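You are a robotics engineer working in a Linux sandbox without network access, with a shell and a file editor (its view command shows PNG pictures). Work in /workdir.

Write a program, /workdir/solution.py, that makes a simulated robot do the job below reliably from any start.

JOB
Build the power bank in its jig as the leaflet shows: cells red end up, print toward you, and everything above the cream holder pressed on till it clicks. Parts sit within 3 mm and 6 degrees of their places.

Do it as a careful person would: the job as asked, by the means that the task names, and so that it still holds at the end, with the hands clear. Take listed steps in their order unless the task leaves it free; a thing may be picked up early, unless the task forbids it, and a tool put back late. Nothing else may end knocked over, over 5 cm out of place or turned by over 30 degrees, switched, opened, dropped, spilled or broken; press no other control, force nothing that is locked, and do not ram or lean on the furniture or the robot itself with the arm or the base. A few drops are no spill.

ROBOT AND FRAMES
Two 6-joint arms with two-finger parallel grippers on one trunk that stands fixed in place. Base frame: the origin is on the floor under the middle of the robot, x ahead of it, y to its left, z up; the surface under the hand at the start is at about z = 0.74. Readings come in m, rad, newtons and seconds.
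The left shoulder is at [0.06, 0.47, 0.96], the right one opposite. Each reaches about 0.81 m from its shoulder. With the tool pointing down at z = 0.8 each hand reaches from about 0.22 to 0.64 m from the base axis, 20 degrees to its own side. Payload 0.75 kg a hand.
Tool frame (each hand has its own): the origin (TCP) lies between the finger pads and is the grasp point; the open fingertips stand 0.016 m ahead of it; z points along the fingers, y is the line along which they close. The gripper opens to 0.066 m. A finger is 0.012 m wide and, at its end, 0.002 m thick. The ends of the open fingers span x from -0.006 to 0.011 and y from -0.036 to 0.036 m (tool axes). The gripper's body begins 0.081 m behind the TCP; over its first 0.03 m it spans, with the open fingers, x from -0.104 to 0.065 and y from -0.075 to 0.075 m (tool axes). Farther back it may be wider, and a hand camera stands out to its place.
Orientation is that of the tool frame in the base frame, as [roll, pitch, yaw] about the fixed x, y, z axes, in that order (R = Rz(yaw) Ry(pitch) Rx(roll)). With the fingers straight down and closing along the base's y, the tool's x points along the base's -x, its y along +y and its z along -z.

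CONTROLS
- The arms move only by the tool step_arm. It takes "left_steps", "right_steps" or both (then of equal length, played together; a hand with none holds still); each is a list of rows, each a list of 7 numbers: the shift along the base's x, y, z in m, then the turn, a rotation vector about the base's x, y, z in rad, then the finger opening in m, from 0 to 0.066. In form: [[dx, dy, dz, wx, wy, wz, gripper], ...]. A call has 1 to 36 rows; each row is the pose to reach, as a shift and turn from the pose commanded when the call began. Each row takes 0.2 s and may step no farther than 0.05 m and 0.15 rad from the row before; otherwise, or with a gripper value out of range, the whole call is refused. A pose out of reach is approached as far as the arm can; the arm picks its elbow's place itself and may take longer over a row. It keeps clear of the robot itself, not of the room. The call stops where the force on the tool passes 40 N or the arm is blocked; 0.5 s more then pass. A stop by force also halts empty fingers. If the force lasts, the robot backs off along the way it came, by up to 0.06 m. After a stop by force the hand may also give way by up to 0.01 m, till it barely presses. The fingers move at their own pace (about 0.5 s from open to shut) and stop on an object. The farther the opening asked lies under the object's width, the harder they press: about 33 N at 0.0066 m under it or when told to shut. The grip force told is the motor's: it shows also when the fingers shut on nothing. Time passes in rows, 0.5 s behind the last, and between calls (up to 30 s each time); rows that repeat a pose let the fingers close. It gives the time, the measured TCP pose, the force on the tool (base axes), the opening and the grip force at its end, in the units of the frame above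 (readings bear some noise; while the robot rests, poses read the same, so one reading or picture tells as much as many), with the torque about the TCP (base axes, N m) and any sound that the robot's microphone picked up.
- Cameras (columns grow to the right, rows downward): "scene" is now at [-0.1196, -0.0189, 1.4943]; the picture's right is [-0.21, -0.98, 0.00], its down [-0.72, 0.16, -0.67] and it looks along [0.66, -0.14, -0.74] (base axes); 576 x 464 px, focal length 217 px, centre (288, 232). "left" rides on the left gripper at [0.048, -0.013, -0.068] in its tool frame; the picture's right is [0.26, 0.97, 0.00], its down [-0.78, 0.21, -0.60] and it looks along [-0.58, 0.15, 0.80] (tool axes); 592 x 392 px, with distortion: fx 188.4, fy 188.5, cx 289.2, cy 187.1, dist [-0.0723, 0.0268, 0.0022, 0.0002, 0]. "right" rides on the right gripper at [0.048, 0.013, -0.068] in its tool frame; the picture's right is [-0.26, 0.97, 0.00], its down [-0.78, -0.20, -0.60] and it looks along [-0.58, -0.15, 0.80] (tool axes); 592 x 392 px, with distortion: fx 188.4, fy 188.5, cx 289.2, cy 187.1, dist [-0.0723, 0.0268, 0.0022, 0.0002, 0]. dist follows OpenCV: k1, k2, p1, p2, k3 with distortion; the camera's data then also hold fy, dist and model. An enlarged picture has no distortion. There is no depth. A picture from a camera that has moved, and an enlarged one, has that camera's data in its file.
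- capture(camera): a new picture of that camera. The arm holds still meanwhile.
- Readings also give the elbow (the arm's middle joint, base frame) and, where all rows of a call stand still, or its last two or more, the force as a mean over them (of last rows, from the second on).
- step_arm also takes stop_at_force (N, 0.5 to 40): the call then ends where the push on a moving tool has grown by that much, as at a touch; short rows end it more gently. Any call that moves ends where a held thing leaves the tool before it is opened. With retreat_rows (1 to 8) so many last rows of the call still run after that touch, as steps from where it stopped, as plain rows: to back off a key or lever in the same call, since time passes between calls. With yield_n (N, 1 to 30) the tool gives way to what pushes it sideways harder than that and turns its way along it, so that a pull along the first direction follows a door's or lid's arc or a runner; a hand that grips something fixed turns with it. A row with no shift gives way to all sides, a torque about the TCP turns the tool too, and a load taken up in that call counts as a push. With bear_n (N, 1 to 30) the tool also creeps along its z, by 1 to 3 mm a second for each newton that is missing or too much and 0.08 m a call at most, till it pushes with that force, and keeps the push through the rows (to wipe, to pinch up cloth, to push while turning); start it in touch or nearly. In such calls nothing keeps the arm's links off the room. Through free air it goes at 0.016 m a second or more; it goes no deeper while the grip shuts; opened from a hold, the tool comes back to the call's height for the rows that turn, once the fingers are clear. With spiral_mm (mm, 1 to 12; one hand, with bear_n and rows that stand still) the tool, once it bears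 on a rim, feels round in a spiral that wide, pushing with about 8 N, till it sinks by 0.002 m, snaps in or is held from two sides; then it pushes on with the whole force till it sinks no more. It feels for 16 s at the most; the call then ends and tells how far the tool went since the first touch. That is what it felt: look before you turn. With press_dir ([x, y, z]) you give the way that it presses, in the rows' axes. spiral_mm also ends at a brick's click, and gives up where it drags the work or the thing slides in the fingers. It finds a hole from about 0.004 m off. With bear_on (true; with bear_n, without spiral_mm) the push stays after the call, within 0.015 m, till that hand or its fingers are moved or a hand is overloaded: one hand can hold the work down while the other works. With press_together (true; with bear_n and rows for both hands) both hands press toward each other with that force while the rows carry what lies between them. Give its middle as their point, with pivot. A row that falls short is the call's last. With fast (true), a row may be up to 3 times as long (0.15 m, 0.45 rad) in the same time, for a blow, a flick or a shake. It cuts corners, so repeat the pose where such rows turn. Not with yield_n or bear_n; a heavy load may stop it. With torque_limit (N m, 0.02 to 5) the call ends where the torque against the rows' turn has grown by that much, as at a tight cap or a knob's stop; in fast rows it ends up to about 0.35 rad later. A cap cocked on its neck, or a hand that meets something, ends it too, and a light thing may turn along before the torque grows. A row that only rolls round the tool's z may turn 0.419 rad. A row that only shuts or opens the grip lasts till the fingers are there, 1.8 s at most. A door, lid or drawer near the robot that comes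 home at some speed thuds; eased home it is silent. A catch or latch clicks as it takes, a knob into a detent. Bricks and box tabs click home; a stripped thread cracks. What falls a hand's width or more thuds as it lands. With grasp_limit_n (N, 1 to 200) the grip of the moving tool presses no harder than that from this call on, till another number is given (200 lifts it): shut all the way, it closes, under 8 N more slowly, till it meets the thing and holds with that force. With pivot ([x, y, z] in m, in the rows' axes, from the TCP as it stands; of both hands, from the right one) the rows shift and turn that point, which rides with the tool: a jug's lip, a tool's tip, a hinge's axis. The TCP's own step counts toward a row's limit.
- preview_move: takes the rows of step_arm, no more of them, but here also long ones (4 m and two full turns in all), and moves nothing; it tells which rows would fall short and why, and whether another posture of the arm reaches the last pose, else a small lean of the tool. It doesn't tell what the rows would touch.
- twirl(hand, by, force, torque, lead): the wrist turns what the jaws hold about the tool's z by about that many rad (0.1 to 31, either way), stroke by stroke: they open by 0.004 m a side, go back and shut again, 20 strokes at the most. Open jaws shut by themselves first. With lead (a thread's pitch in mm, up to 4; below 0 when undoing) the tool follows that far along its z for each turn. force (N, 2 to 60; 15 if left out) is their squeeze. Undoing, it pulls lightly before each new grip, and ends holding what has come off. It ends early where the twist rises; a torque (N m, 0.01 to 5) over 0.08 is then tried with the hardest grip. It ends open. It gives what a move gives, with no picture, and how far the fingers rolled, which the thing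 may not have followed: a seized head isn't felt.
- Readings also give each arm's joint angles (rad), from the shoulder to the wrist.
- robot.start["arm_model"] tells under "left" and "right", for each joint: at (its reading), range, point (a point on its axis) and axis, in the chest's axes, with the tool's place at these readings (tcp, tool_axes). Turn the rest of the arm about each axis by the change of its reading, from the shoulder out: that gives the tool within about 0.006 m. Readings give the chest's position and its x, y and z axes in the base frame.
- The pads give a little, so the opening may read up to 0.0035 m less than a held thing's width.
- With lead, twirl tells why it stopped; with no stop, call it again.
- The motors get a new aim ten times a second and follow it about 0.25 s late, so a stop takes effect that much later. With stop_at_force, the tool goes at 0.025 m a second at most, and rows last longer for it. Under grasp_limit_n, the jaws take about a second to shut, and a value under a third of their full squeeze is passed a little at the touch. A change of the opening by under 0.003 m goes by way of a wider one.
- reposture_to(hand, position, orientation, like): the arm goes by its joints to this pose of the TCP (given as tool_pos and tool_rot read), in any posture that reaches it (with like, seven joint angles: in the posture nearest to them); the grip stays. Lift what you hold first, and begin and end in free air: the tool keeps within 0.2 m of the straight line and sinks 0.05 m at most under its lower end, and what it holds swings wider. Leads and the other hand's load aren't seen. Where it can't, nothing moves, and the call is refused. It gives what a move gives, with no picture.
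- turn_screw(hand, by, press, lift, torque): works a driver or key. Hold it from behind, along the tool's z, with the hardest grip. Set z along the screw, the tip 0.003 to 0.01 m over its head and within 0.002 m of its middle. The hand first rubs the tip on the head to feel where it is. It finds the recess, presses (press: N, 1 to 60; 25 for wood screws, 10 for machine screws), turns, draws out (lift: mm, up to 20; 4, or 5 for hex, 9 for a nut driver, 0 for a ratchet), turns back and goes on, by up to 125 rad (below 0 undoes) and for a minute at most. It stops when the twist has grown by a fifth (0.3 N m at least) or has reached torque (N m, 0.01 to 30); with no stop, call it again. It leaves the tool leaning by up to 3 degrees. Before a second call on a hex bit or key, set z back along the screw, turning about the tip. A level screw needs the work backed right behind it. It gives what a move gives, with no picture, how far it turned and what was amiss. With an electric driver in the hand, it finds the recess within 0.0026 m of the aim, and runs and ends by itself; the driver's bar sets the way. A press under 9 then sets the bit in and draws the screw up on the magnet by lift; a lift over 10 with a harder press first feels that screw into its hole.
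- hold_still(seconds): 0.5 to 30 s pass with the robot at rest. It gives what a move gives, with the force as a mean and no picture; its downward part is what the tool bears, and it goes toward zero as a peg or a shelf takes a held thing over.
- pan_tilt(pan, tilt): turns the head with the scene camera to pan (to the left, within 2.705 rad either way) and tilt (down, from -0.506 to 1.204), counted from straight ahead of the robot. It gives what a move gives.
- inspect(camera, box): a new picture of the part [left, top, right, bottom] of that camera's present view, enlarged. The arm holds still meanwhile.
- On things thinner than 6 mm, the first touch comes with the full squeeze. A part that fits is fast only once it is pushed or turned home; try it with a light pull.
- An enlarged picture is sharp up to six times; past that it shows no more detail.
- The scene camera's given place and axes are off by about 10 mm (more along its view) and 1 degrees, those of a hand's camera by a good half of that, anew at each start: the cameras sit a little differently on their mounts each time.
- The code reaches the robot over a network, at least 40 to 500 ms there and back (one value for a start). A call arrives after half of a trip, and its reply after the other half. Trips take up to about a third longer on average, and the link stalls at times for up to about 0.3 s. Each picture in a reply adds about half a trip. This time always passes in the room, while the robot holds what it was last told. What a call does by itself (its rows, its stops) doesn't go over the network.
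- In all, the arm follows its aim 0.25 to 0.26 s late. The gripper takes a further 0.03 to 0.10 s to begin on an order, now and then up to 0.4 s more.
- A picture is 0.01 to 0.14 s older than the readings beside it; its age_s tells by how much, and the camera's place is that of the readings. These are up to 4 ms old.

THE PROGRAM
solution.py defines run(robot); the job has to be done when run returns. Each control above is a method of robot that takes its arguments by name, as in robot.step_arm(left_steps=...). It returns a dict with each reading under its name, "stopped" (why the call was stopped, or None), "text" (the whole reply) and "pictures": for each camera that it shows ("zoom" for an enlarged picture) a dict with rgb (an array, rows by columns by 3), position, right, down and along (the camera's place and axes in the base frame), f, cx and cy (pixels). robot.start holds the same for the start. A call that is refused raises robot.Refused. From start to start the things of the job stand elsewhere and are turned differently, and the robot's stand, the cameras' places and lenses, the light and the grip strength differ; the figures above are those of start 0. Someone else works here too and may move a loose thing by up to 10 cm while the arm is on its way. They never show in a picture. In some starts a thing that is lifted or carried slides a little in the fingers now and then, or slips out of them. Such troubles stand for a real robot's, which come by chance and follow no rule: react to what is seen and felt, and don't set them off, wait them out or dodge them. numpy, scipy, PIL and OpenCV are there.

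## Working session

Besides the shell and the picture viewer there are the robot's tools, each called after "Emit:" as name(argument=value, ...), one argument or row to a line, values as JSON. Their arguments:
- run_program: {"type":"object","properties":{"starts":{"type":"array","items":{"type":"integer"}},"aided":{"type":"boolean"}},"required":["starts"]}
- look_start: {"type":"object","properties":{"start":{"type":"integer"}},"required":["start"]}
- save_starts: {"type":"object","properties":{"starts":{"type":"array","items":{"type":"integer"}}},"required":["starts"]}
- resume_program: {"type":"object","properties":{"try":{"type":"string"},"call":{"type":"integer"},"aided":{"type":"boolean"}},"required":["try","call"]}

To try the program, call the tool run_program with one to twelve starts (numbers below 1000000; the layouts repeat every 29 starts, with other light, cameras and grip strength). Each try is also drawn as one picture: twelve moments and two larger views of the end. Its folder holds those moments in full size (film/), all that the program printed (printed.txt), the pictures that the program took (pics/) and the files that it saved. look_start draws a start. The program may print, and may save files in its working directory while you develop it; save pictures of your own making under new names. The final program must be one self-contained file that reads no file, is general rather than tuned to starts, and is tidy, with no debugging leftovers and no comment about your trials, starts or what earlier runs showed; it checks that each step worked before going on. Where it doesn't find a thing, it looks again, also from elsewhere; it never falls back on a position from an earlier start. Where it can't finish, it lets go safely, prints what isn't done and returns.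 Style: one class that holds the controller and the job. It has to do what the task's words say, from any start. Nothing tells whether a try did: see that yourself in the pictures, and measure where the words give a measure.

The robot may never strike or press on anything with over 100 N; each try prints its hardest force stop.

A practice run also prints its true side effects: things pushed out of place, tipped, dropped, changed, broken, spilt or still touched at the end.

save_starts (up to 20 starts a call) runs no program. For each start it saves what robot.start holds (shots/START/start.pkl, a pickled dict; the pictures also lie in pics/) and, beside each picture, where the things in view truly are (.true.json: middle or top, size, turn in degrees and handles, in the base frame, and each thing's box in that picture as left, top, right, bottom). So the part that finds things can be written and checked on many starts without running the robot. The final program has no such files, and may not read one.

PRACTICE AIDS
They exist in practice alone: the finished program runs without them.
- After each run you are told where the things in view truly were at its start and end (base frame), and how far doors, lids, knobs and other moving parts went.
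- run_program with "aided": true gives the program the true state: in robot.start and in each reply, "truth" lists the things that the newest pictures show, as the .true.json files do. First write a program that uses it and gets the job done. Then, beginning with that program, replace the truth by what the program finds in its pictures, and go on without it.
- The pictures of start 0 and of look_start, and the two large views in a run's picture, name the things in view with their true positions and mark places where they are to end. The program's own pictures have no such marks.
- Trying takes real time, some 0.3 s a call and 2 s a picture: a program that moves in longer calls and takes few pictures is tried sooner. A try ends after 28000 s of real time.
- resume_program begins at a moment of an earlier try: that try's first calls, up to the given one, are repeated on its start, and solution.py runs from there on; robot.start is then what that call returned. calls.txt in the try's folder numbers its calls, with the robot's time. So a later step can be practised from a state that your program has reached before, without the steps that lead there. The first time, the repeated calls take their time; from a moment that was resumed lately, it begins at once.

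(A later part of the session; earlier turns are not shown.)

```bash
cd /workdir; cat dev/x11.py; cat src/j_job.py
```

```text
class Full(Dev):
    report = []
    def try_step(self):
        part, seat = self.to_do()[0]; n = self.robot.n
        if n > LIMIT: raise Snag('call limit')
        print('==', part.name, (seat[:3, 3] * 1e3).round(), 'call', n, 'real %.0f' % (time.time() - self.robot.t0), 'owed', self.owed, 'try', self.mishaps)
        ok = super().try_step()
        self.report.append('%s%s:%d' % (part.name[:2], '' if ok else '!', self.robot.n - n))
        return ok
def exp(job):
    try: job.build()
    finally: tell(' '.join(job.report), 'owed', job.owed, 'left', len(job.to_do()))
    job.look(None, box_corners((0, 0, .05), (.08, .05, .06)))
def run(robot): develop(robot, exp, Full)
    # ------------------------------------------------------------ the job

    def secure(self, arm, thing, seat):
        """Makes sure that a thing lies in its seat, and presses it home."""
        part, height = thing.part, self.inspect_seat(arm, thing, seat)
        for boldness in BOLDNESS:
            for point in part.presses:
                if not self.clicked(thing) and (height > PROUD or part.clicks and not self.popped):
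                    self.press(arm, thing, point, boldness)
                    height = self.inspect_seat(arm, thing, seat)
        if not self.clicked(thing) and (height > PROUD + 0.5 * MM or part.clicks and not self.popped and self.mishaps < 3):
            raise Snag("the %s does not go home" % part.name)
        thing.pose, thing.seated = self.seat_near(thing, seat), True
        self.built.append(thing)

    def covered(self):
        return any(thing.part is LID for thing in self.built)

    def exposed(self):
        """The parts that have to click and can be got at, the latest first."""
        return [thing for thing in self.built[::-1] if thing.part.clicks and (thing.part in (LID, BUTTON, PLUG) or not self.covered())]

    def mend(self, rounds):
        """Presses on the seated parts, in rounds of some boldness, till those that came loose have clicked again."""
        self.due = sum(thing.part.clicks for thing in self.built)
        for boldness in rounds:
            for thing in self.exposed():
                for point in thing.part.presses:
                    if self.owed and (thing.part is not BUTTON or boldness > 1 and not self.to_do()):
                        with suppress(Snag):
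                            self.press(self.nearer, thing, point, boldness)

    def audit(self):
        """While a click is missing, looks whether one of the latest parts has been knocked off its seat."""
        for thing in self.exposed()[:3]:
            if self.owed:
                seat = thing.pose
                self.park(self.other(self.nearer))
                self.watch(self.nearer, carry(seat, thing.part.middle))
                thing.seated, self.built = False, [each for each in self.built if each is not thing]
                self.inspect_seat(self.nearer, thing, seat)
                if thing.part is PLUG and apart(PLUG, thing.pose, seat) > 6 * DEG:
                    raise Snag("a plug has been knocked askew")
                thing.pose, thing.seated = seat, True
                self.built = sorted(self.built + [thing], key=lambda each: PARTS.index(each.part))

    def cost_alone(self, thing, *fitted):
        """What it would cost to move a thing away if it were the only loose one, and these parts were in the jig."""
        things = self.things
        self.things = [thing] + [Record(part=part, pose=part.seats[0], seated=True) for part in fitted]
        cost = self.best_start(thing, self.chart_aside(thing)).cost
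        self.things = things
        return cost

    def clear_jig(self, scene):
        """While the stack is low, fetches away the loose things that could hardly be got at behind it later."""
        for thing in self.loose():
            x, y, _ = carry(thing.pose, thing.part.middle)
            if not thing.weighed and abs(x) < 0.17 and y > -0.04 and not self.on_stack(thing):
                later = self.cost_alone(thing, SHELL, LID)
                if later > AWKWARD and later > self.cost_alone(thing) + 15:
                    self.examine(thing, scene)
                    print("  clear", thing.part.name, (thing.pose[:3, 3] * 1e3).round(), "%.1f" % later)  #D
                    self.rest(self.take(thing, self.chart_aside(thing))[0], aside=True)
                thing.weighed = True

    def choose(self, part, seat):
        """The loose part that is best to take next, looked at from near by; first any that went astray on the stack."""
        scene = self.survey(part)
        if len(self.built) < 4 and self.mishaps < 4:
            self.clear_jig(scene)
        things = [thing for thing in self.loose(part) if self.on_stack(thing)] or self.loose(part)
        if not things:
            raise Snag("no %s is to be seen" % part.name)
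        if len(things) > 1:
            chart = self.chart(things[0], seat)
            things.sort(key=lambda thing: self.best_pick(thing, chart.values).cost + self.random.uniform(0, 3 * self.mishaps))
        if not self.clicked(things[0]):
            self.examine(things[0], scene)
        return things[0]

    def mount(self, part, seat):
        """Finds a part, brings it to its seat and makes it fast there."""
        self.popped, self.due = self.owed, self.due + part.clicks
        thing = self.choose(part, seat)
        if self.clicked(thing) and apart(part, thing.pose, seat) < np.pi / 2 or self.lies_in(thing, seat) and self.mishaps % 2 != part.clicks:
            arm = self.nearer
            self.park(self.other(arm))
            self.watch(arm, carry(seat, part.middle))
        else:
            arm, goal = self.fetch(thing, seat)
            self.insert(arm, goal)
        try:
            self.secure(arm, thing, seat)
        except Snag:
            if part is BUTTON and not self.clicked(thing) and thing.pose[2, 3] - seat[2, 3] > 4.2 * MM:
                thing.pose = thing.pose @ part.twin
            raise

    def free_hands(self):
        """Sets down what a hand still holds, and takes both hands out of the way."""
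        for arm in sorted(self.arms, key=lambda arm: arm.held is not None):
            for _ in range(3):
                try:
                    self.rise(arm, 0.02)
                    if arm.held:
                        self.rest(arm)
                    self.park(arm)
                    break
                except self.setbacks as snag:
                    print("Snag: %s." % snag)

    def to_do(self):
        """The empty seats and their parts in the leaflet's order; of the cells, those far from the nearer arm come first."""
        cells = sorted(CELL.seats, key=lambda seat: -np.linalg.norm(seat[:3, 3] - self.nearer.home[:3, 3]))
        return [(part, seat) for part in PARTS for seat in (cells if part is CELL else part.seats)
                if not any(np.allclose(thing.pose[:3, 3], seat[:3, 3]) for thing in self.built)]

    def try_step(self):
        """Makes fast what came loose, then mounts the next part; tells whether that went without a snag."""
        try:
            self.mend(BOLDNESS[:1])
            self.audit()
            if not self.mishaps and not (self.covered() and self.to_do()):
                self.mend(BOLDNESS[1:])
            if self.to_do():
                self.mount(*self.to_do()[0])
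            elif self.owed:
                raise Snag("a click is missing")
            return True
        except self.setbacks as snag:
            print("Snag: %s." % snag)
            if not isinstance(snag, Snag): tell(traceback.format_exc()[-600:])  #D
            self.free_hands()
            return False
        finally:
            for arm in self.arms:
                arm.base = arm.home

    def assemble(self):
        """Mounts part after part, till all are in and fast or there have been too many snags."""
        snags = 0
        while self.mishaps < (TRIES if self.to_do() else 3 * bool(self.owed)) and snags < MOST_SNAGS:
            if self.try_step():
                self.mishaps = 0
                for arm in self.arms:
                    arm.declined = arm.declined[:0]
            else:
                self.mishaps, snags = self.mishaps + 1, snags + 1
        self.mend((1.5, 1))

    def build(self):
        """Does the whole job, leaves the hands clear and prints how it stands."""
        try:
            self.prepare()
            self.assemble()
        except self.setbacks as snag:
            print("Giving up: %s." % snag)
        self.free_hands()
        if self.to_do():
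            print("Not done: no %s in place." % ", ".join(part.name for part, _ in self.to_do()))
        if self.owed:
            print("Not done: %d of the parts in place did not click." % self.owed)
        if not self.to_do() and not self.owed:
            print("The power bank is built.")
```

```bash
cd /workdir; cat src/h_handle.py
```

```text
    # ------------------------------------------------------------ handling parts

    def come_to(self, arm, *tools):
        """Travels to the first of some tool poses, in the posture that serves best for all of them."""
        joints = self.postures(arm, tools[0])
        costs = self.reach_costs(arm, *tools) + 0.1 * np.nan_to_num(np.abs(joints - arm.joints).sum(1))
        if not np.isfinite(costs.min()):
            raise Snag("out of the %s arm's reach" % arm.name)
        self.travel(arm, joints[costs.argmin()])

    def clear_above(self, arm, tool, joints, least=0.0):
        """The lowest pose straight over a tool pose at which the hand and its load are clear of all things."""
        tools = shifted(tool, np.outer(np.arange(least, 0.125, 0.005), Z))
        joints = self.posture_near(arm, tools, joints)
        reached = np.minimum.accumulate(leeway(joints)) > 0.05
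        return tools[np.where(reached, np.minimum(self.arm_gaps(arm, np.nan_to_num(joints), self.obstacles()), 0.018), -1).argmax()]

    def come_over(self, arm, *tools):
        """Like come_to, but the last stretch between other things leads straight down."""
        above = self.clear_above(arm, tools[0], self.postures(arm, tools[0])[self.reach_costs(arm, *tools).argmin()])
        self.come_to(arm, above, *tools)
        if above[2, 3] > tools[0][2, 3]:
            self.glide(arm, tools[0], 6 * MM)

    def rise(self, arm, least):
        self.withdraw(arm, self.clear_above(arm, self.tool(arm), arm.joints, least))
        if self.arm_gaps(arm, arm.joints[None], self.obstacles())[0] < 8 * MM:
            self.dip(arm, -0.03)

    def find_in_hand(self, arm, swing=np.zeros(3)):
        """Measures how the held thing sits between the fingers, which may have failed to swing it round."""
        thing, tool = arm.held, self.tool(arm)
        cover = turned(spread([1.5 * MM, 0.4 * MM, 1.5 * MM], [0.05, 0.06, 0.03]), tool[:3, :3]) + spread(0.01 * np.linalg.norm(swing), 0)
        cover[3:, 3:] += 0.5 * np.outer(swing, swing)
        pic = self.look_at(arm, thing)
        found = track(thing.part.shape, thing.pose, pic, about(cover, thing.pose, carry(tool, PAD)), ASTRAY)
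        self.trace("in hand", found, thing.pose, tool)  #D
        if found.match > 0.4:
            self.put(thing, found.pose)
            self.face(thing, pic)

    def grasp(self, arm, thing, pick, doubt):
        """Comes up to a thing, takes aim by the hand's camera and closes the fingers on it."""
        body, back = thing.part.shape, pose(at=-RUN_IN * Z)
        grasp, width, opening = pick.aim, pick.width, pick.opening
        self.grip(arm, opening)
        self.come_to(arm, thing.pose @ grasp @ back, thing.pose @ grasp, shifted(thing.pose @ grasp, LIFT * Z))
        anchor, cover = thing.pose, about(doubt, thing.pose, carry(thing.pose, thing.part.middle))
        pic = self.look_at(arm, thing)
        found = track(body, anchor, pic, cover, SLID)
        self.trace("far", found, anchor)  #D
        if found.match < 0.5 or sunk(thing.part, found.pose) > 6 * MM:
            self.face(thing, pic)
            raise Snag("the %s is not where it was" % thing.part.name)
        self.put(thing, found.pose)
        near = pose(at=-0.016 * Z)
        self.glide(arm, thing.pose @ grasp @ near)
        found = locate(body, thing.pose, self.look_at(arm, thing), found.cover + spread(0.3 * MM, 0.005))
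        self.trace("near", found, thing.pose)  #D
        self.put(thing, found.pose)
        self.settle(arm, thing.pose @ grasp @ near, 1.8 * MM, tries=2)
        self.glide(arm, thing.pose @ grasp, 4 * MM)
        self.settle(arm, thing.pose @ grasp, 1.4 * MM)
        self.trace("at", None, thing.pose @ grasp, self.tool(arm))  #D
        if not np.allclose(pick.aim, pick.grasp):
            for step in np.arange(opening, width + 2.5 * MM, -NOTCH)[1:]:
                self.grip(arm, step)
        self.grip(arm, 0)
        print("   opening %.1f for %.1f" % (arm.opening / MM, width / MM))  #D
        if not width - max(4.5 * MM, 0.1 * width) < arm.opening < max(width + 2.5 * MM, opening - 2 * SPARES[2]):
            self.relax(arm)
            self.let_go(arm, opening)
            raise Snag("the fingers missed the %s" % thing.part.name)
        tool, aimed = self.tool(arm), thing.pose @ grasp
        centred = shifted(aimed @ inverse(pick.grasp), tool[:3, 1] * (tool[:3, 1] @ (tool[:3, 3] - aimed[:3, 3])))
        arm.held, arm.grasp, arm.grip_width = thing, inverse(centred) @ tool, width

    def let_go(self, arm, opening, away=RUN_IN):
        """Opens the fingers and draws them back."""
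        tool, arm.held = self.tool(arm), None
        self.grip(arm, opening)
        self.glide(arm, tool @ pose(at=-away * Z))

    def pick_up(self, thing, pick):
        arm = pick.arm
        self.park(self.other(arm))
        self.fumbles.append(thing.pose @ pick.aim)
        self.grasp(arm, thing, pick, spread(2.5 * MM, 0.04))
        if self.overhang(thing.part, thing.pose) > 0:
            self.glide(arm, shifted(self.tool(arm), self.overhang(thing.part, thing.pose) * Y + 3 * MM * Z), 4 * MM)
        self.rise(arm, LIFT)
        self.fumbles.clear()
        self.find_in_hand(arm, thing.pose[:3, :3] @ offset(pick.aim, pick.grasp)[3:])

    def set_down(self, arm, goal):
        thing, tool = arm.held, goal @ arm.grasp
        self.come_to(arm, shifted(tool, 0.025 * Z), tool)
        self.glide(arm, shifted(tool, 5 * MM * Z))
        self.settle(arm, shifted(tool, 5 * MM * Z), 2.5 * MM, tries=2)
        self.glide(arm, shifted(tool, -3 * MM * Z), 2 * MM, learn=False)
        self.trace("down", None, goal, thing.pose)  #D
        at = shifted(goal, (thing.pose[:3, 3] - goal[:3, 3]) * [1, 1, 0])
        self.let_go(arm, arm.grip_width + 2 * SPARES[2])
        thing.pose = at

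    def rest(self, arm, aside=False):
        """Sets the held thing down in the safest way that there is."""
        part, solids = arm.held.part, self.obstacles()
        tilted = (pose(turn(15 * DEG * np.array([X, -X, Y, -Y])))[:, None] @ part.rests).reshape(-1, 4, 4)
        for attitudes in (part.rests, part.attitudes, tilted):
            for spot in (self.free_spot(part, each) for each in ((arm, None) if aside else (None, arm))):
                goals, costs = self.rest_costs(arm, self.resting_places(part, spot, attitudes), solids)
                if np.isfinite(costs.min()):
                    return self.set_down(arm, goals[costs.argmin()])
        raise Snag("there is no place to set down the %s" % part.name)

    def shove(self, thing, stroke):
        """Moves a thing along with the shut fingertips."""
        arm, self.fumbles = stroke.arm, []
        self.park(self.other(arm))
        self.grip(arm, 0)
        self.come_over(arm, shifted(stroke.path[0], 0.025 * Z), stroke.path[0], stroke.path[-1])
        found = locate(thing.part.shape, thing.pose, self.look_at(arm, thing), spread(2.5 * MM, 0.03))
        path = shifted(stroke.path, (carry(found.pose, thing.part.middle) - carry(thing.pose, thing.part.middle)) * [1, 1, 0])
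        self.trace("shove", found, thing.pose)  #D
        self.glide(arm, shifted(path[0], 3 * MM * Z), 4 * MM)
        self.settle(arm, shifted(path[0], 3 * MM * Z), 1.5 * MM)
        thing.pose, joints = stroke.end, [arm.joints]
        for tool in shifted(path, -stroke.sink * Z):
            joints.extend(self.straight(arm, joints[-1], tool, 4 * MM))
        self.follow(arm, joints[:max(np.logical_and.accumulate(leeway(np.array(joints)) > 0).sum(), 1)], learn=False)
        self.trace("shoved", None, path[-1], self.tool(arm))  #D
        self.relax(arm)
        self.rise(arm, LIFT)

    def make_way(self, thing, chart, cost):
        """Sets aside a loose thing that makes another one hard to take or to seat; tells whether there was one."""
        ends = np.array([thing.pose[:3, 3], np.zeros(3)])
        reaches = [(np.linalg.norm(each.pose[:3, 3] - ends, axis=1).min() - 2 * each.part.size.max(), each) for each in self.loose() if each is not thing]
        for _, blocker in sorted((pair for pair in reaches if pair[0] < 0.04), key=lambda pair: pair[0])[:4]:
            self.forget(blocker)
            eased = self.best_start(thing, chart.anew()).cost
            self.things.append(blocker)
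            if eased < cost - 10:
                pick = self.best_pick(blocker, self.chart_aside(blocker).values)
                print("  blocker", blocker.part.name, "%.1f -> %.1f, %.1f" % (cost, eased, pick.cost))  #D
                if pick.cost < cost - eased:
                    self.pick_up(blocker, pick)
                    self.rest(pick.arm, aside=True)
                    return True
        return False

    def take(self, thing, chart):
        """Picks up a thing as its chart suggests, after making way for that; tells the hand and the chart."""
        for moves_left in range(3, -1, -1):
            start = self.best_start(thing, chart)
            print("  chart", chart.values.min(1).round(1))  #D
            print("  start", round(start.cost, 1), *([] if start.cost > 1e9 else [start.arm.name, carry(start.grasp, PAD) * 1e3, start.width] if hasattr(start, "grasp") else ["SHOVE", start.arm.name, carry(start.path[[0, -1]], PAD).ravel() * 1e3, start.sink]))  #D
            if not (moves_left and start.cost > AWKWARD and self.make_way(thing, chart, start.cost)):
                break
            chart = chart.anew()
        if not np.isfinite(start.cost):
            raise Snag("there is no way to take the %s" % thing.part.name)
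        if not hasattr(start, "grasp"):
            self.shove(thing, start)
            raise Snag("the %s was hard to take and has been shoved aside" % thing.part.name)
        self.pick_up(thing, start)
        return start.arm, chart

    def hand_over(self, giver, pick):
        thing, taker = giver.held, self.other(giver)
        tool = pick.goal @ giver.grasp
        self.come_to(giver, tool, tool @ pose(at=-RUN_IN * Z))
        self.relax(giver)
        self.find_in_hand(giver)
        self.grasp(taker, thing, pick, spread(2.5 * MM, 0.03))
        giver.held = None
        self.let_go(giver, giver.grip_width + 2 * SPARES[1], 0.06)
        self.find_in_hand(taker)
        self.park(giver)

    def fetch(self, thing, seat):
        """Gets a thing into a hand in such a way that it can be seated; tells the hand and the pose to aim for."""
        chart = self.chart(thing, seat)
        for _ in range(6):
            arm = next((arm for arm in self.arms if arm.held), None)
            if arm is None:
                arm, chart = self.take(thing, chart)
            move = self.best_move(arm, chart)
            print("  move", arm.name, move.action, round(move.cost, 1))  #D
            if move.action == "seat":
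                return arm, move.goal
            if move.action == "rest":
                self.set_down(arm, move.goal)
            else:
                self.hand_over(arm, move)
        raise Snag("the %s does not get into a fit grasp" % thing.part.name)

    # ------------------------------------------------------------ seating parts

    def stack(self, but=None):
        return joined((BASE, EYE), *[(thing.part.shape, thing.pose) for thing in self.things if thing.seated and thing is not but])

    def on_stack(self, thing):
        """Whether a thing lies on what is in the jig."""
        return all(thing is not arm.held for arm in self.arms) and over_jig(thing.part, thing.pose)

    def watch(self, arm, target):
        """Sets a free hand's camera to look at a place on the jig from the side."""
        solids = self.obstacles(arm=arm)
        joints = np.vstack([self.vantages(arm, target, distance, (55 * DEG, 75 * DEG)) for distance in (0.17, 0.21, 0.26)])
        eyes = (self.tool(arm, joints) @ arm.eye)[:, :3, 3]
        upright = (self.tool(arm, joints) @ arm.eye)[:, 2, 1]
        costs = 20 * np.linalg.norm(eyes - target, axis=1) + 0.15 * np.abs(joints - arm.joints).sum(1) + upright + 2 * unit(eyes - target)[:, 0] * -arm.signs[0]
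        joints = joints[np.argsort(costs)[:80]]
        free = self.arm_gaps(arm, joints, solids) > 0.014
        if free.any():
            self.travel(arm, joints[free.argmax()])
            self.relax(arm)

    def register(self, arm, thing, seat):
        """A picture of a thing at its seat, by which the arm's frame is also set right against the stack."""
        frame = np.vstack([carry(seat, thing.part.points), seat[:3, 3] + 0.035 * np.array([X, -X, Y, -Y])])
        pic = self.look_at(arm, thing, frame)
        hiders, pic.blockers = pic.blockers, placed(*pic.hands, (thing.part.shape, thing.pose)).planes
        cover = about(spread(1.2 * MM, 0.005), EYE, seat[:3, 3])
        found = track(self.stack(thing), EYE, pic, cover, (2 * MM, 0.04))
        self.trace("stack " + arm.name, found, EYE, None, seat[:3, 3])  #D
        if found.match > 0.4 and found.seen > (25 if found.match > 0.6 else 40):
            arm.base, pic.pose, cover = inverse(found.pose) @ arm.base, inverse(found.pose) @ pic.pose, found.cover
            if arm.held:
                thing.pose = inverse(found.pose) @ thing.pose
        pic.blockers, pic.cover = hiders, cover + about(spread(0.1 * MM, 0.001), EYE, seat[:3, 3])
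        return pic

    def measure(self, arms, thing, seat, cover, *doubts):
        """Measures a thing against the stack with the hands' cameras; tells how well the best picture matches."""
        best = 0
        for arm in arms:
            pic = self.register(arm, thing, seat)
            found = track(thing.part.shape, thing.pose, pic, cover, *doubts)
            self.trace("  thing", found, thing.pose)  #D
            best = max(best, found.match)
            if found.match > 0.45:
                self.put(thing, found.pose)
                self.face(thing, pic)
                cover = found.cover
        return best

    @staticmethod
    def bearings(arm):
        """The level directions outward from an arm to the jig, and across."""
        outward = unit(-arm.base[:3, 3] * [1, 1, 0])
        return np.array([outward, np.cross(Z, outward)])

    def tool_over(self, arm, goal, height, aside=(0, 0), sloping=1.0):
        """The tool's pose that has the held thing so high over its goal, and aside along the arm's bearings."""
        return nudged(goal, np.r_[aside @ self.bearings(arm) + height * Z, sloping * self.slope(arm, arm.held.part)]) @ arm.grasp

    def foot(self, arm, goal):
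        """How far aside of its goal and how high over it the held thing is."""
        step = arm.held.pose[:3, 3] - goal[:3, 3]
        return self.bearings(arm) @ step, step[2]

    def clicked(self, thing):
        return thing.part.clicks and not self.owed

    def slide(self, arm, goal, entry, floor, aside, depth):
        """Lands the held thing short of an opening, far corner first, and slides it outward till it drops in by some depth.

        Tells whether it went in, and the places that it swept."""
        thing, part = arm.held, arm.held.part
        ready = self.tool_over(arm, goal, entry + 5 * MM, aside - [part.short, 0])
        self.glide(arm, ready, 4 * MM)
        for _ in range(3):
            miss = self.settle(arm, ready, [0.8 * MM, 0.8 * MM, 3 * MM], inverse(arm.grasp)[:3, 3], 3, part.size.max())
            if miss < 2.5:
                break
        before = self.foot(arm, goal)
        tools = [self.tool_over(arm, goal, entry - down * MM, [aside[0] - short * part.short, before[0][1]], sloping) for down, short, sloping in STROKE]
        self.follow(arm, self.posture_near(arm, np.array(tools), arm.joints), learn=False)
        at, height = self.foot(arm, goal)
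        print("   peck", self.robot.n, (aside * 1e3).round(1), round(miss, 1), (np.r_[before] * 1e3).round(1), (np.r_[at, height] * 1e3).round(1), (offset(goal, thing.pose)[3:] * 1e3).round(), self.robot.last[arm.name + "_force"])  #D
        if floor < height < entry - np.clip(0.3 * (entry - floor), depth, 5 * MM) and not self.clicked(thing):
            self.glide(arm, self.tool_over(arm, goal, floor or -1.5 * MM, at / 2, 0), 2.5 * MM, learn=False)
            height = self.foot(arm, goal)[1]
            print("   sunk", (np.r_[self.foot(arm, goal)] * 1e3).round(1), (offset(goal, arm.held.pose)[3:] * 1e3).round(), self.robot.last[arm.name + "_force"])  #D
        if self.clicked(thing) or height < min(max(floor + 4 * MM, entry - 7 * MM), max(entry - depth, floor)):
            return True, None
        self.withdraw(arm, self.tool_over(arm, goal, entry + 9 * MM, at), 5 * MM, learn=False)
        return False, np.linspace(before[0], at, 7)

    def jab(self, arm, goal, entry, floor, aside):
        """Lands the held thing right on a tight opening and bears down on it; tells the same as slide."""
        thing, foot = arm.held, inverse(arm.grasp)[:3, 3]
        self.alight(arm, self.tool_over(arm, goal, entry, aside), foot, 3.7 * MM, 0.45 * MM, thing.part.size.max())
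        if self.foot(arm, goal)[1] < entry + 4.5 * MM:
            self.bear_down(arm, foot, thing.part.force, lambda _: self.clicked(thing) or self.foot(arm, goal)[1] < floor)
        print("   jab", self.robot.n, (np.r_[self.foot(arm, goal)] * 1e3).round(1), (offset(goal, thing.pose)[3:] * 1e3).round())  #D
        if not self.clicked(thing):
            self.measure((arm, self.other(arm)), thing, goal, spread([0.5 * MM, 0.5 * MM, 2 * MM], 0.05), SLID)
        at, height = self.foot(arm, goal)
        if self.clicked(thing) or height < 3.3 * MM and np.linalg.norm(at) < 3 * MM:
            return True, None
        self.withdraw(arm, self.tool_over(arm, goal, max(entry + 9 * MM, height + 5 * MM), at), 3 * MM, learn=False)
        return False, at[None]

    def enter(self, arm, goal, entry, floor):
        """Leads the held thing past a rim and down to a height, trying the likeliest places first."""
        thing, part, popped = arm.held, arm.held.part, self.popped
        spots = np.mgrid[-4:4.1:0.25, -3:3.1:0.25].reshape(2, -1).T * MM
        chances = 1 / (1 + np.square(spots / MM).sum(1)) ** 2
        viewers = [arm]
        for attempt in range(6 if part in (PLUG, BUTTON) else 12):
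            if attempt == (0 if part in (PLUG, LID) else 3):
                self.watch(self.other(arm), goal[:3, 3] + (entry + 0.01) * Z)
                viewers.append(self.other(arm))
            if part is PLUG or attempt in (0, 1, 3, 6, 9):
                self.measure(viewers, thing, goal, about(spread(0.8 * MM, 0.015), thing.pose, carry(self.tool(arm), PAD)), SLID)
            if apart(part, thing.pose, goal) > np.pi / 2:
                raise Snag("the %s is held the wrong way round" % part.name)
            aim = arm, goal, entry, floor, spots[chances.argmax()]
            entered, tried = self.jab(*aim) if part is PLUG else self.slide(*aim, max(2.5 - 0.25 * attempt, 1.5) * MM)
            if entered:
                return
            if self.popped > popped:
                raise Snag("something came loose under the %s" % part.name)
            chances *= 1 - 0.7 * np.exp(-np.square((spots - tried[:, None]) / (0.8 * MM)).sum(2).min(0))
        if part is BUTTON:
            self.put(thing, thing.pose @ part.twin)
        raise Snag("the %s does not enter its seat" % part.name)

    def insert(self, arm, goal):
        """Leads the held thing into its seat as far as there is room for the fingers, and lets it go."""
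        thing, part, opening = arm.held, arm.held.part, arm.grip_width + 2 * SPARES[0]
        heights = np.linspace(*part.release, 9)
        gaps = hand_gaps(np.array([self.tool_over(arm, goal, height, sloping=0) for height in heights]), opening, self.obstacles())
        lowest = heights[np.argmax(gaps > min(0.5 * MM, gaps.max() - 0.1 * MM))]
        print("   lowest", lowest, (gaps * 1e3).round(1))  #D
        self.come_over(arm, self.tool_over(arm, goal, part.entries[0] + HOVER), self.tool_over(arm, goal, part.release.mean(), sloping=0))
        try:
            for entry, floor in zip(part.entries, [*part.entries[1:] + HOVER, lowest]):
                self.enter(arm, goal, entry, floor)
        except Snag:
            if not self.clicked(thing):
                raise
        self.let_go(arm, arm.opening + NOTCH if gaps.max() < MM else opening, 0.03)

    def press(self, arm, thing, point, boldness):
        """Presses on a point of a thing with the shut fingertips till no click is owed, unless the point is covered."""
        part, point = thing.part, carry(thing.pose, point)
        tilt, way, roll = np.mgrid[25:66:8, -40:41:10, 0:360:90].reshape(3, -1) * DEG
        tools, tips = fingertip_poses(point, way + np.arctan2(*(point - arm.base[:3, 3])[1::-1]), tilt, roll)
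        costs = self.reach_costs(arm, shifted(tools, 0.015 * Z), shifted(tools, -4 * MM * Z)).min(-1) + 0.3 * (1 - np.cos(roll))
        costs += gap_cost(hand_gaps(shifted(tools, 4 * MM * Z), 0, self.obstacles(arm=arm))) + 2 * np.abs(tilt - part.slant)
        costs += self.random.uniform(0, 2 * (boldness - 1), len(costs))
        if np.isfinite(costs.min()):
            tool, tip = tools[costs.argmin()], tips[costs.argmin()]
            self.rise(arm, 0.015)
            self.grip(arm, 0)
            self.come_to(arm, shifted(tool, 0.015 * Z), tool)
            self.register(arm, thing, thing.pose)
            print("   press", part.name, (point * 1e3).round(), "tilt %.0f roll %.0f" % (tilt[costs.argmin()] / DEG, roll[costs.argmin()] / DEG))  #D
            self.alight(arm, tool, tip, 5.5 * MM, 0.8 * MM)
            self.bear_down(arm, tip, boldness * bearable(part, point), lambda share: share > part.firm and not self.owed, 1 if part is BUTTON else 6)
            self.dip(arm, -0.02)

    @staticmethod
    def seat_near(thing, seat):
        """The seat, turned as the thing is."""
        like = seat @ thing.part.turns
        return like[np.linalg.norm(offset(like, thing.pose)[:, 3:], axis=1).argmin()]

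    def lies_in(self, thing, seat):
        step = offset(self.seat_near(thing, seat), thing.pose)
        return np.linalg.norm(step[:2]) < 2.5 * MM and -3 * MM < step[2] < thing.part.deepest and np.linalg.norm(step[3:5]) < 10 * DEG and abs(step[5]) < 20 * DEG

    def inspect_seat(self, arm, thing, seat):
        """Makes sure that a thing that was let go lies in its seat, and tells how high over it."""
        part, seat, clicked = thing.part, self.seat_near(thing, seat), self.clicked(thing)
        likely, fits = shifted(seat, np.clip(thing.pose[2, 3] - seat[2, 3], 0, 0.006) / 2 * Z * (not clicked)), []
        for viewer in (arm, self.other(arm)):
            thing.pose = likely
            if viewer is not arm:
                self.watch(viewer, carry(seat, part.middle))
            match = self.measure((viewer,), thing, seat, spread([0.7 * MM, 0.7 * MM, 3 * MM], 0.03), *[SLID] * (not clicked))
            print("   seated %.2f" % match, (offset(seat, thing.pose) * 1e3).round(1))  #D
            if apart(part, thing.pose, seat) > np.pi / 2:
                raise Snag("the %s sits the wrong way round" % part.name)
            if clicked or match > 0.45 and self.lies_in(thing, seat):
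                return thing.pose[2, 3] - seat[2, 3]
            fits.append((match, thing.pose))
        thing.pose = max(fits, key=lambda each: each[0])[1]
        raise Snag("the %s is not in its seat" % part.name)
```

```bash
cd /workdir; cat src/f_job.py
```

```text
# ---------------------------------------------------------------- the controller

LEARNING = np.array([0.5, 0.6, 0.35, 0.15, 0.15, 0.15])
PARKED = np.array([-0.15, -0.45, 1.75, 0, 1.6, 0])
# The robot's frame in that of a station right before it, from where the search for the station sets out.
FACING = pose(turn(Z * np.pi / 2), (-0.065, -0.6225, -0.748))
# Where a hand's camera looks to measure its arm, for the right arm.
LANDMARKS = ((150, -150), (0, 0), (50, -100), (-50, -150), (0, 0), (150, -100), (-70, -100), (0, -50))


class Snag(Exception):
    """A step did not work out."""


class PowerBankBuilder:
    def __init__(self, robot):
        self.robot = robot
        self.setbacks = (Snag, robot.Refused, ValueError)
        self.random = np.random.default_rng(0)
        self.arms = [self.new_arm("right", 1), self.new_arm("left", -1)]
        self.lenses = dict(robot.start["pictures"])
        self.room, self.head = FACING, EYE
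        self.midline, self.nearer = 0.0, self.arms[0]
        self.things, self.built, self.fumbles = [], [], []
        self.last_seen, self.mat_colours = {}, {}
        self.most_found, self.berth = np.inf, 1.0
        self.due = self.fast = self.popped = self.mishaps = 0
        self.note(robot.start)
        for arm in self.arms:
            arm.aim = arm.joints

    # ------------------------------------------------------------ talking to the robot

    @staticmethod
    def new_arm(name, side):
        mirror = np.diag([1, side, 1, 1]) @ MOUNT @ np.diag([side, 1, 1, 1])
        return Record(name=name, signs=np.array([side, 1, 1, side, 1, side]), shoulder=np.array([0.06, -0.47 * side, 0.96]),
                      mount=mirror, eye=mirror, base=EYE, home=EYE, bias=np.zeros(6), sightings=[], trim=np.zeros((2, 6)), ways=np.zeros(6),
                      width=WIDEST, held=None, declined=np.zeros((0, 6)), quirks=0.01 * np.eye(9, 10))

    @property
    def owed(self):
        """How many of the clicks that are due have not been heard, or have been undone."""
        return max(self.due - self.fast, 0)

    def note(self, reply):
        """Takes in a reply's readings; counts the parts that are fast, and how often one came loose while a click was owed."""
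        heard = reply.get("heard") or ""
        self.fast += heard.count("snap") - heard.count("pop")
        self.popped = self.popped + heard.count("pop") if self.owed else 0
        for arm in self.arms:
            if arm.name + "_tool_pos" in reply:
                rot = Rotation.from_euler("xyz", reply[arm.name + "_tool_rot"]).as_matrix()
                arm.counted = np.array(reply[arm.name + "_joint angles"])[READ] * arm.signs
                arm.opening = reply[arm.name + "_gripper_width"]
                self.note_tool(arm, pose(rot, reply[arm.name + "_tool_pos"] - arm.shoulder), 0.002)
        return reply

    def note_tool(self, arm, tool, noise):
        """Takes in where a tool is told to be in its shoulder's frame, with so much noise in its turn."""
        arm.joints = joints_for(tool, arm.counted, 0.08 * MM, noise)
        if arm.held:
            arm.held.pose = self.tool(arm) @ inverse(arm.grasp)

    def note_camera(self, arm, camera):
        """Follows an arm's creep by its camera's told pose, less what has always set that apart from the readings."""
        read, told = chain(arm.joints)[0], shifted(camera @ inverse(arm.mount), -arm.shoulder)
        rows = np.c_[np.eye(6), np.eye(6, 3) @ read[:3, :3]]
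        arm.quirks += rows.T @ np.c_[rows, offset(read, told)]
        self.note_tool(arm, nudged(told, -rows @ np.linalg.solve(arm.quirks[:, :9], arm.quirks[:, 9])), 0.001)

    def call(self, control, mover=None, aim=None, **arguments):
        """Runs one of the robot's controls, keeping track of the moving arm's aim and of what the hands hold."""
        reply = self.note(getattr(self.robot, control)(**arguments))
        stop = reply.get("stopped") or ""
        halted, short = "commanded pose is now" in stop, any("out of reach" in key for key in reply)
        if mover:
            mover.aim = mover.joints if halted else mover.joints + self.lead(mover, mover.joints, mover.ways) if short else aim
        if short:
            mover.declined = np.vstack([mover.declined, aim])
        for arm in self.arms:
            if arm.held and (arm.opening < 0.6 * arm.grip_width - MM or arm.name + " hand): the held thing left" in stop):
                thing, arm.held = arm.held, None
                if not self.on_stack(thing):
                    self.forget(thing)
                raise Snag("the %s slipped out of the fingers" % thing.part.name)
        if short or halted and "the held thing left" not in stop:
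            raise Snag("the %s arm %s" % (mover.name, "was stopped" if halted else "fell short"))
        return reply

    def other(self, arm):
        return self.arms[arm is self.arms[0]]

    def tool(self, arm, joints=None):
        """The tool's true pose in the station's frame."""
        return arm.base @ chain((arm.joints if joints is None else joints) + arm.bias)[0]

    def postures(self, arm, tools):
        return joint_solutions(inverse(arm.base) @ tools) - arm.bias

    @staticmethod
    def freedom(arm, joints):
        """The leeway of postures; there is none near one that the arm fell short of."""
        return np.where((np.abs(joints[..., None, :] - arm.declined).max(-1) < 0.25).any(-1), 0, leeway(joints))

    def posture_near(self, arm, tools, joints):
        """Of the two postures for each tool pose, the one nearer to these joints."""
        both = self.postures(arm, tools)
        first = np.abs(both[..., 0, :] - joints).sum(-1) < np.abs(both[..., 1, :] - joints).sum(-1)
        return np.where(first[..., None], both[..., 0, :], both[..., 1, :])

    # ------------------------------------------------------------ moving

    def lead(self, arm, joints, ways):
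        """How far the joints' aims must lead them so that they move these ways (-1 to 1)."""
        torques = weight_torques(joints)
        trim = np.where(ways > 0, arm.trim[1], arm.trim[0])
        return ways * (DRAG + LOADED_DRAG * np.abs(torques)) - SAG * torques + np.abs(ways) * trim

    def play(self, arm, aims, width=None):
        """Plays joint aims as rows of step_arm; the fingers take up a new opening in the last row."""
        stops = np.vstack([arm.aim, aims])
        tools = chain(stops)[0]
        strides = np.linalg.norm(offset(tools[:-1], tools[1:]).reshape(-1, 2, 3), axis=2) / [0.04, 0.12]
        aims = np.vstack([np.linspace(a, b, int(stride.max()) + 2)[1:] for a, b, stride in zip(stops, stops[1:], strides)])
        while len(aims) > 36:
            self.play(arm, aims[:30])
            aims = aims[30:]
        rows = np.c_[offset(chain(arm.aim)[0], chain(aims)[0]), np.full(len(aims), arm.width)]
        arm.width = rows[-1, 6] = arm.width if width is None else float(np.clip(width, 0, WIDEST))
        self.call("step_arm", arm, aims[-1], **{arm.name + "_steps": rows.tolist()})

    def grip(self, arm, width):
        self.play(arm, [arm.aim], width)

    def relax(self, arm):
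        """Takes the strain off the joints, so that the arm neither creeps nor bears on anything."""
        arm.ways = np.zeros(6)
        self.play(arm, [arm.joints + self.lead(arm, arm.joints, arm.ways)])

    def swing(self, arm, joints, splits=2):
        """Goes to a posture through free air, in shorter swings if the robot refuses a long one."""
        ways = np.sign(joints - arm.joints)
        aim = np.clip(joints + self.lead(arm, joints, 0.7 * ways), LOWEST + 0.005, HIGHEST - 0.005)
        tool = chain(aim)[0]
        try:
            self.call("reposture_to", arm, aim, hand=arm.name, position=(tool[:3, 3] + arm.shoulder).tolist(),
                      orientation=Rotation.from_matrix(tool[:3, :3]).as_euler("xyz").tolist(), like=np.insert(aim * arm.signs, 2, 0).tolist())
            arm.ways = ways
            arm.trim *= 0.5
        except self.robot.Refused:
            if splits:
                for stop in ((arm.joints + joints) / 2, joints):
                    self.swing(arm, stop, splits - 1)
            else:
                rows = int(np.abs(joints - arm.joints).sum() / 0.06) + 2
                self.follow(arm, np.linspace(arm.joints, joints, min(rows, 35))[1:], learn=False)

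    def follow(self, arm, path, learn=True):
        """Leads the joints along a path, taking up each joint's slack where it turns back."""
        start = last = arm.joints
        lag, aims, driven = arm.aim - arm.joints, [], np.zeros(6, bool)
        for joints in path:
            moving = np.abs(joints - last) > 0.0005
            arm.ways = np.where(moving, np.sign(joints - last), arm.ways)
            driven |= moving
            lag = np.where(driven, self.lead(arm, joints, arm.ways), lag)
            if not aims:
                aims.append(start + lag)
            aims.append(joints + lag)
            last = np.where(moving, joints, last)
        self.play(arm, aims)
        if learn:
            missing = LEARNING * np.clip(arm.aim - arm.joints - self.lead(arm, arm.joints, arm.ways), -0.008, 0.008)
            telling = np.maximum(np.abs(arm.joints - start), np.abs(last - start)) > 0.003
            arm.trim[(arm.ways > 0).astype(int), np.arange(6)] += np.where(driven & telling, missing, 0)

    def straight(self, arm, start, goal, pace):
        """The joint path from a posture straight to a tool pose, in steps of pace metres at most."""
        begin = self.tool(arm, start)
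        step = offset(begin, goal)
        rows = int(np.clip(np.ceil(max(np.linalg.norm(step[:3]), 0.2 * np.linalg.norm(step[3:])) / pace), 1, 34))
        return self.posture_near(arm, nudged(begin, np.outer(np.arange(1, rows + 1) / rows, step)), start)

    def glide(self, arm, goal, pace=8 * MM, learn=True):
        path = self.straight(arm, arm.joints, goal, pace)
        if leeway(path).min() < 0:
            raise Snag("the way leads out of reach")
        self.follow(arm, path, learn)

    def dip(self, arm, depth):
        """Lowers or raises the tool by the shoulder alone, so that it does not stray."""
        turns = np.linspace(0, -depth / jacobian(arm.joints)[2, 1], count(abs(depth), 2.5 * MM) + 1)[1:]
        self.follow(arm, arm.joints + np.outer(turns, np.eye(6)[1]), learn=False)

    def withdraw(self, arm, goal, pace=8 * MM, learn=True):
        """Glides up to a pose; where that would stretch the arm too far, the shoulder alone lifts the tool as high."""
        if leeway(self.straight(arm, arm.joints, goal, pace)).min() > 0.05:
            self.glide(arm, goal, pace, learn=learn)
        else:
            self.dip(arm, min(self.tool(arm)[2, 3] - goal[2, 3], -5 * MM))

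    def alight(self, arm, tool, point, hover, tolerance, lever=0.0):
        """Lands a point of the tool where a pose has it; from the height of hover on it sinks by the shoulder alone."""
        way_down = arm.base[:3, :3] @ jacobian(arm.joints, point)[:3, 1]
        ready = shifted(tool, way_down / way_down[2] * hover)
        self.glide(arm, ready, 4 * MM)
        self.settle(arm, ready, [tolerance, tolerance, 2.5 * MM], point, 8, lever)
        before = carry(self.tool(arm), point) - carry(tool, point)  #D
        for _ in range(3):
            height = (carry(self.tool(arm), point) - carry(tool, point))[2]
            if height > 1.2 * MM:
                self.dip(arm, height + 1.5 * MM)
        print("   alight", self.robot.n, (before * 1e3).round(1), ((carry(self.tool(arm), point) - carry(tool, point)) * 1e3).round(1))  #D

    def bear_down(self, arm, point, most, enough, stages=6):
        """Bears down with a point of the tool, in stages up to a force, till that is enough or something comes loose."""
        touching, give, popped = arm.aim, -jacobian(arm.joints, point)[2] / STIFFNESS, self.popped
        start = carry(self.tool(arm), point)  #D
        for shares in np.linspace(0, 1, 2 * stages + 1)[1:].reshape(stages, 2):
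            if self.popped <= popped and not enough(shares[-1]):
                self.play(arm, touching + np.outer(most * shares, give))
                print("    F %.1f" % (most * shares[-1]), ((carry(self.tool(arm), point) - start) * 1e3).round(1), self.robot.last[arm.name + "_force"])  #D
        self.relax(arm)

    def settle(self, arm, goal, tolerance, point=PAD, tries=4, lever=0.0):
        """Corrects the arm until a point of the tool is where the goal has it, within a tolerance along x, y and z.

        With a lever, all that lies so far from the point has to be about as near."""
        scale = np.r_[np.broadcast_to(tolerance, 3), [1.2 * MM / max(lever, 0.048)] * 3]
        for attempt in range(tries + 1):
            tool = self.tool(arm)
            miss = np.r_[carry(goal, point) - carry(tool, point), offset(tool, goal)[3:]] / scale
            if np.linalg.norm(miss) < 1 or attempt == tries:
                return np.linalg.norm(miss)
            rows = np.kron(np.eye(2), arm.base[:3, :3]) @ jacobian(arm.joints + arm.bias, point) / scale[:, None]
            self.follow(arm, [arm.joints + np.linalg.solve(rows.T @ rows + np.eye(6) / 0.025 ** 2, rows.T @ miss)])

    def arm_solids(self, arm):
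        """The hand, the forearm and what the hand holds, as (shape, pose) pairs."""
        _, axes, points = chain(arm.joints + arm.bias)
        forearm = arm.base @ pose(np.column_stack([np.cross(axes[2], axes[3]), axes[2], axes[3]]), points[2])
        return self.hand_solids(arm) + [(FOREARM_SHAPE, forearm)] + ([(arm.held.part.shape, arm.held.pose)] if arm.held else [])

    def put(self, thing, m):
        """Takes a thing to be at this pose, also within the hand that holds it."""
        thing.pose = m
        for arm in self.arms:
            if arm.held is thing:
                arm.grasp = inverse(m) @ self.tool(arm)

    def lying(self, but=None):
        """The things that no hand holds, as (shape, pose) pairs."""
        return [(thing.part.shape, thing.pose) for thing in self.things if thing is not but and all(thing is not arm.held for arm in self.arms)]

    def obstacles(self, but=None, arm=None, wary=False):
        """All that is in a hand's way; with an arm, the other arm too, and if wary, all room that unknown things may take up."""
        more = (self.arm_solids(self.other(arm)) if arm else []) + [(HEADROOM, EYE)] * wary
        return placed((ROOM, EYE), (BODY, self.room), (STATION, EYE), (BASE, EYE), *self.lying(but), *more, berth=self.berth)

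    def arm_gaps(self, arm, joints, solids):
        """How far the arm and its load stay from the solids in these postures."""
        tools, _, points = chain(joints + arm.bias)
        tools, points = arm.base @ tools, carry(arm.base, points)
        forearm = points[:, 2:3] + np.linspace(0, 1, 8)[:, None] * (points[:, 3:4] - points[:, 2:3])
        gaps = np.minimum(hand_gaps(tools, arm.opening, solids), distances(forearm, solids, 0.07).min(1) - 0.045)
        if arm.held:
            gaps = np.minimum(gaps, distances(carry(tools @ inverse(arm.grasp), arm.held.part.points), solids).min(1))
        return gaps

    def way_to(self, arm, goal, solids):
        """Postures by way of which the arm gets to the goal without touching anything."""
        start = arm.joints
        ends = self.arm_gaps(arm, np.array([start, goal]), solids)
        tips = self.tool(arm, np.array([start, goal]))[:, :3, 3]

        def free(a, b, margin):
            path = np.linspace(a, b, int(np.abs(b - a).max() / 0.04) + 3)
            away = np.linalg.norm(self.tool(arm, path)[:, None, :3, 3] - tips, axis=2)
            return (self.arm_gaps(arm, path, solids) > np.minimum((ends - MM + 0.12 * away).min(1), margin)).all()

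        def raised(joints, by):
            return np.clip(joints + by * np.array([0, -1, 0.25, 0, 0, 0]), LOWEST + 0.05, HIGHEST - 0.05)

        for margin in (16 * MM, 8 * MM) * int(ends[1] > -4 * MM):
            routes = [[], [raised((start + goal) / 2, 0.2)], [raised((start + goal) / 2, 0.45)]]
            routes += [[raised(start, by), raised(goal, by)] for by in (0.12, 0.25, 0.5, 0.8)]
            routes += [[raised(end, self.random.uniform(0.05, 0.7)) + self.random.normal(0, 0.12, 6) * [1, 0, 1, 1, 1, 0] for end in (start, goal)] for _ in range(25)]
            for route in routes:
                stops = np.clip([start] + route + [goal], LOWEST, HIGHEST)
                if all(free(a, b, margin) for a, b in zip(stops, stops[1:])):
                    return stops
        raise Snag("there is no free way for the %s arm" % arm.name)

    def travel(self, arm, goal, wary=False):
        """Takes the arm to a posture, in swings that stay near straight lines."""
        stops = self.way_to(arm, goal, self.obstacles(arm=arm, wary=wary))
        for a, b in zip(stops, stops[1:]):
            for pieces in range(1, 6):
                tips = self.tool(arm, np.linspace(a, b, 8 * pieces + 1))[:, :3, 3]
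                bows = np.array([tips[8 * i:8 * i + 9] - np.linspace(tips[8 * i], tips[8 * i + 8], 9) for i in range(pieces)])
                if np.linalg.norm(bows, axis=2).max() < 0.13 and bows[..., 2].min() > -0.03:
                    break
            for joints in np.linspace(a, b, pieces + 1)[1:]:
                self.swing(arm, joints)

    def park(self, arm):
        if np.abs(arm.joints - PARKED).max() > 0.1:
            self.travel(arm, PARKED)

    # ------------------------------------------------------------ looking

    def hand_solids(self, arm):
        return [(body, self.tool(arm)) for body in (fingers_shape(arm.opening), PALM_SHAPE)]

    def look(self, arm, points=None):
        """A picture from a hand's camera (the scene camera, without an arm), enlarged to frame the points."""
        name = arm.name if arm else "scene"
        lens = self.lenses[name]
        size = np.array(lens["rgb"].shape[1::-1])
        low, high = np.zeros(2), size
        if points is not None:
            local = carry(inverse(self.tool(arm) @ arm.eye if arm else self.head), points.reshape(-1, 3))
            flat = np.clip(local[:, :2] / np.maximum(local[:, 2:], 0.01), -1.6, 1.6)
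            k1, k2 = lens.get("dist", (0, 0))[:2]
            square = np.square(flat).sum(1, keepdims=True)
            pixels = np.clip(lens["f"] * flat * (1 + k1 * square + k2 * square ** 2) + [lens["cx"], lens["cy"]], 0, size)
            span = size * np.clip((np.ptp(pixels, axis=0) / size).max(), 1 / 6, 1)
            low = np.clip((pixels.min(0) + pixels.max(0) - span) / 2, 0, size - span)
            high = low + span
        pic = picture(self.call("inspect", camera=name, box=np.r_[low, high].round().astype(int).tolist())["pictures"]["zoom"])
        if arm:
            self.note_camera(arm, pic.pose)
        pic.pose = self.tool(arm) @ arm.eye if arm else self.head
        pic.hands = [body for each in self.arms for body in self.arm_solids(each)[:1 if each is arm else 3]]
        pic.name, pic.blockers = name, placed(*pic.hands).planes
        return pic

    def look_at(self, arm, thing, also=np.zeros((0, 3))):
        """A picture of a thing and of some more points, with all that may hide the thing."""
        middle = carry(thing.pose, thing.part.middle)
        pic = self.look(arm, np.vstack([middle + (carry(thing.pose, thing.part.points) - middle) * 1.15, middle + 0.02 * np.r_[np.eye(3), -np.eye(3)], also]))
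        pic.blockers = placed(*pic.hands, *self.lying(thing), (BASE, EYE), (FIXTURES, EYE), (PLATFORM, self.room)).planes
        return pic

    def vantages(self, arm, target, distance, zeniths=(0, 50 * DEG), n=1500):
        """Postures from which the hand's camera sees a point above the fingertips."""
        zenith, azimuth, roll = self.random.uniform([zeniths[0], -np.pi, -np.pi], [zeniths[1], np.pi, np.pi], (n, 3)).T
        rot = turn(np.outer(azimuth, Z)) @ turn(np.outer(np.pi + zenith, Y)) @ turn(np.outer(roll, Z))
        cameras = pose(rot @ turn(-0.38 * X), target - distance * rot[:, :, 2])
        joints = self.postures(arm, cameras @ inverse(arm.eye)).reshape(-1, 6)
        return joints[self.freedom(arm, joints) > 0.4]

    # ------------------------------------------------------------ calibration

    def find_station(self):
        """Finds the station with the scene camera, and so where the robot stands; tells whether it is plainly there."""
        told, self.room = picture(self.lenses["scene"]).pose, FACING
        for cover in (spread([0.05, 0.03, 0.01], [0.02, 0.02, 0.03]), spread(0.005, 0.01)):
            self.head = self.room @ told
            self.stand()
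            pic = self.look(None, STATION.corners[0] * 1.1)
            found = locate(STATION, EYE, pic, cover, 20000)
            self.head = inverse(found.pose) @ self.head
            step = offset(found.pose, EYE)
            self.room = pose(turn(step[5] * Z), step[:3] * [1, 1, 0]) @ self.room
        self.stand()
        pic.pose, self.mat_colours = self.head, {}
        self.balance(pic)
        print(round(found.match, 2), self.room[:3, 3])  #D
        return found.match > 0.5

    def stand(self):
        for arm in self.arms:
            arm.base = self.room @ pose(at=arm.shoulder)

    def find_fingers(self, arm):
        """Finds how the hand's camera sits, from the fingers in its pictures."""
        found = Record(pose=EYE, cover=about(spread(6 * MM, 0.008), EYE, arm.mount[:3, 3]))
        for width in (0.03, WIDEST):
            self.grip(arm, width)
            pic = self.look(arm, carry(self.tool(arm), np.array([(0, y, z) for y in (-0.04, 0.04) for z in (-0.025, 0.03)])))
            pic.pose, pic.blockers = arm.mount, pic.blockers[:0]
            found = locate(fingers_shape(arm.opening), found.pose, pic, found.cover + spread(0.2 * MM, 0.001), 4000)
        arm.eye = inverse(found.pose) @ arm.mount
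        arm.fingers = inverse(arm.eye), np.linalg.inv(np.linalg.cholesky(found.cover + spread(0.2 * MM, 0.002)))
        print(arm.name, round(found.match, 2))  #D

    def sight_station(self, arm):
        """Takes the station in the hand camera's view as one more measurement of the arm."""
        pic = self.look(arm)
        doubt = 0.15 if len(arm.sightings) > 3 else 1
        found = locate(STATION, EYE, pic, about(spread(0.015 * doubt, 0.04 * doubt), EYE, pic.pose[:3, 3]), 5000)
        if found.match > 0.45 and found.seen > 80:
            self.balance(pic)
            cover = found.cover + about(spread(0.3 * MM, 0.0015), EYE, pic.pose[:3, 3])
            arm.sightings.append((arm.joints, inverse(pic.pose) @ found.pose, np.linalg.inv(np.linalg.cholesky(cover))))
            self.adjust(arm)

    def adjust(self, arm):
        """Fits the joints' zeros, the camera's mount and the shoulder's place to all sightings."""
        joints, stations, weights = map(np.array, zip(*arm.sightings))
        eye, base = inverse(arm.fingers[0]), self.room @ pose(at=arm.shoulder)
        usual = np.array([0.01] * 3 + [0.04] * 3 + [0.015, 0.015, 0.004, 0.004, 0.004, 0.02])

        def misfit(p):
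            arm.bias, arm.base, arm.eye = p[:6], nudged(base, p[6:12]), nudged(EYE, p[12:]) @ eye
            misses = weights @ offset(EYE, self.tool(arm, joints) @ arm.eye @ stations)[..., None]
            return np.r_[misses.ravel(), p[:12] / usual, arm.fingers[1] @ p[12:]]

        misfit(least_squares(misfit, np.zeros(18), loss="soft_l1", f_scale=2, x_scale=0.01, max_nfev=30).x)

    def calibrate(self, arm):
        """Measures an arm by looking at the station from postures that are all unlike."""
        self.find_fingers(arm)
        for x, y in 2 * LANDMARKS:
            if len(arm.sightings) < len(LANDMARKS):
                joints = self.vantages(arm, np.array([x if arm.signs[0] > 0 else -x - 180, y, 0]) * MM, 0.3)
                tools = self.tool(arm, joints)
                joints = joints[(carry(tools, SKIN[::4, :3])[..., 2].min(1) > 0.14) & (hand_gaps(tools, WIDEST, placed((ROOM, EYE))) > 0.015)]
                novelty = np.min([np.linalg.norm(np.sin((joints - before[0]) / 2), axis=1) for before in arm.sightings or [(PARKED,)]], axis=0)
                with suppress(Snag):
                    self.travel(arm, joints[np.argmax(novelty - 0.08 * np.abs(joints - arm.joints).sum(1))], wary=True)
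                    self.sight_station(arm)
        print(arm.name, len(arm.sightings), "sightings", self.robot.n)  #D
        if len(arm.sightings) < len(LANDMARKS) / 2:
            raise Snag("the %s hand's camera does not find the station" % arm.name)
        self.travel(arm, PARKED, wary=True)
        arm.home = arm.base

    def prepare(self):
        """Finds the station, with the head turned if need be, and measures both arms against it."""
        self.stand()
        for arm in self.arms:
            self.swing(arm, PARKED)
        glances = [-0.1, 0.25, -0.45]
        while not self.find_station():
            if not glances:
                raise Snag("the jig is not to be seen")
            self.call("pan_tilt", pan=glances.pop(0), tilt=0.85)
            self.lenses["scene"] = self.call("capture", camera="scene")["pictures"]["scene"]
        for arm in self.arms:
            self.calibrate(arm)
        self.midline = np.mean([arm.home[0, 3] for arm in self.arms])
        self.nearer = self.arms[int(self.midline > 0)]
```

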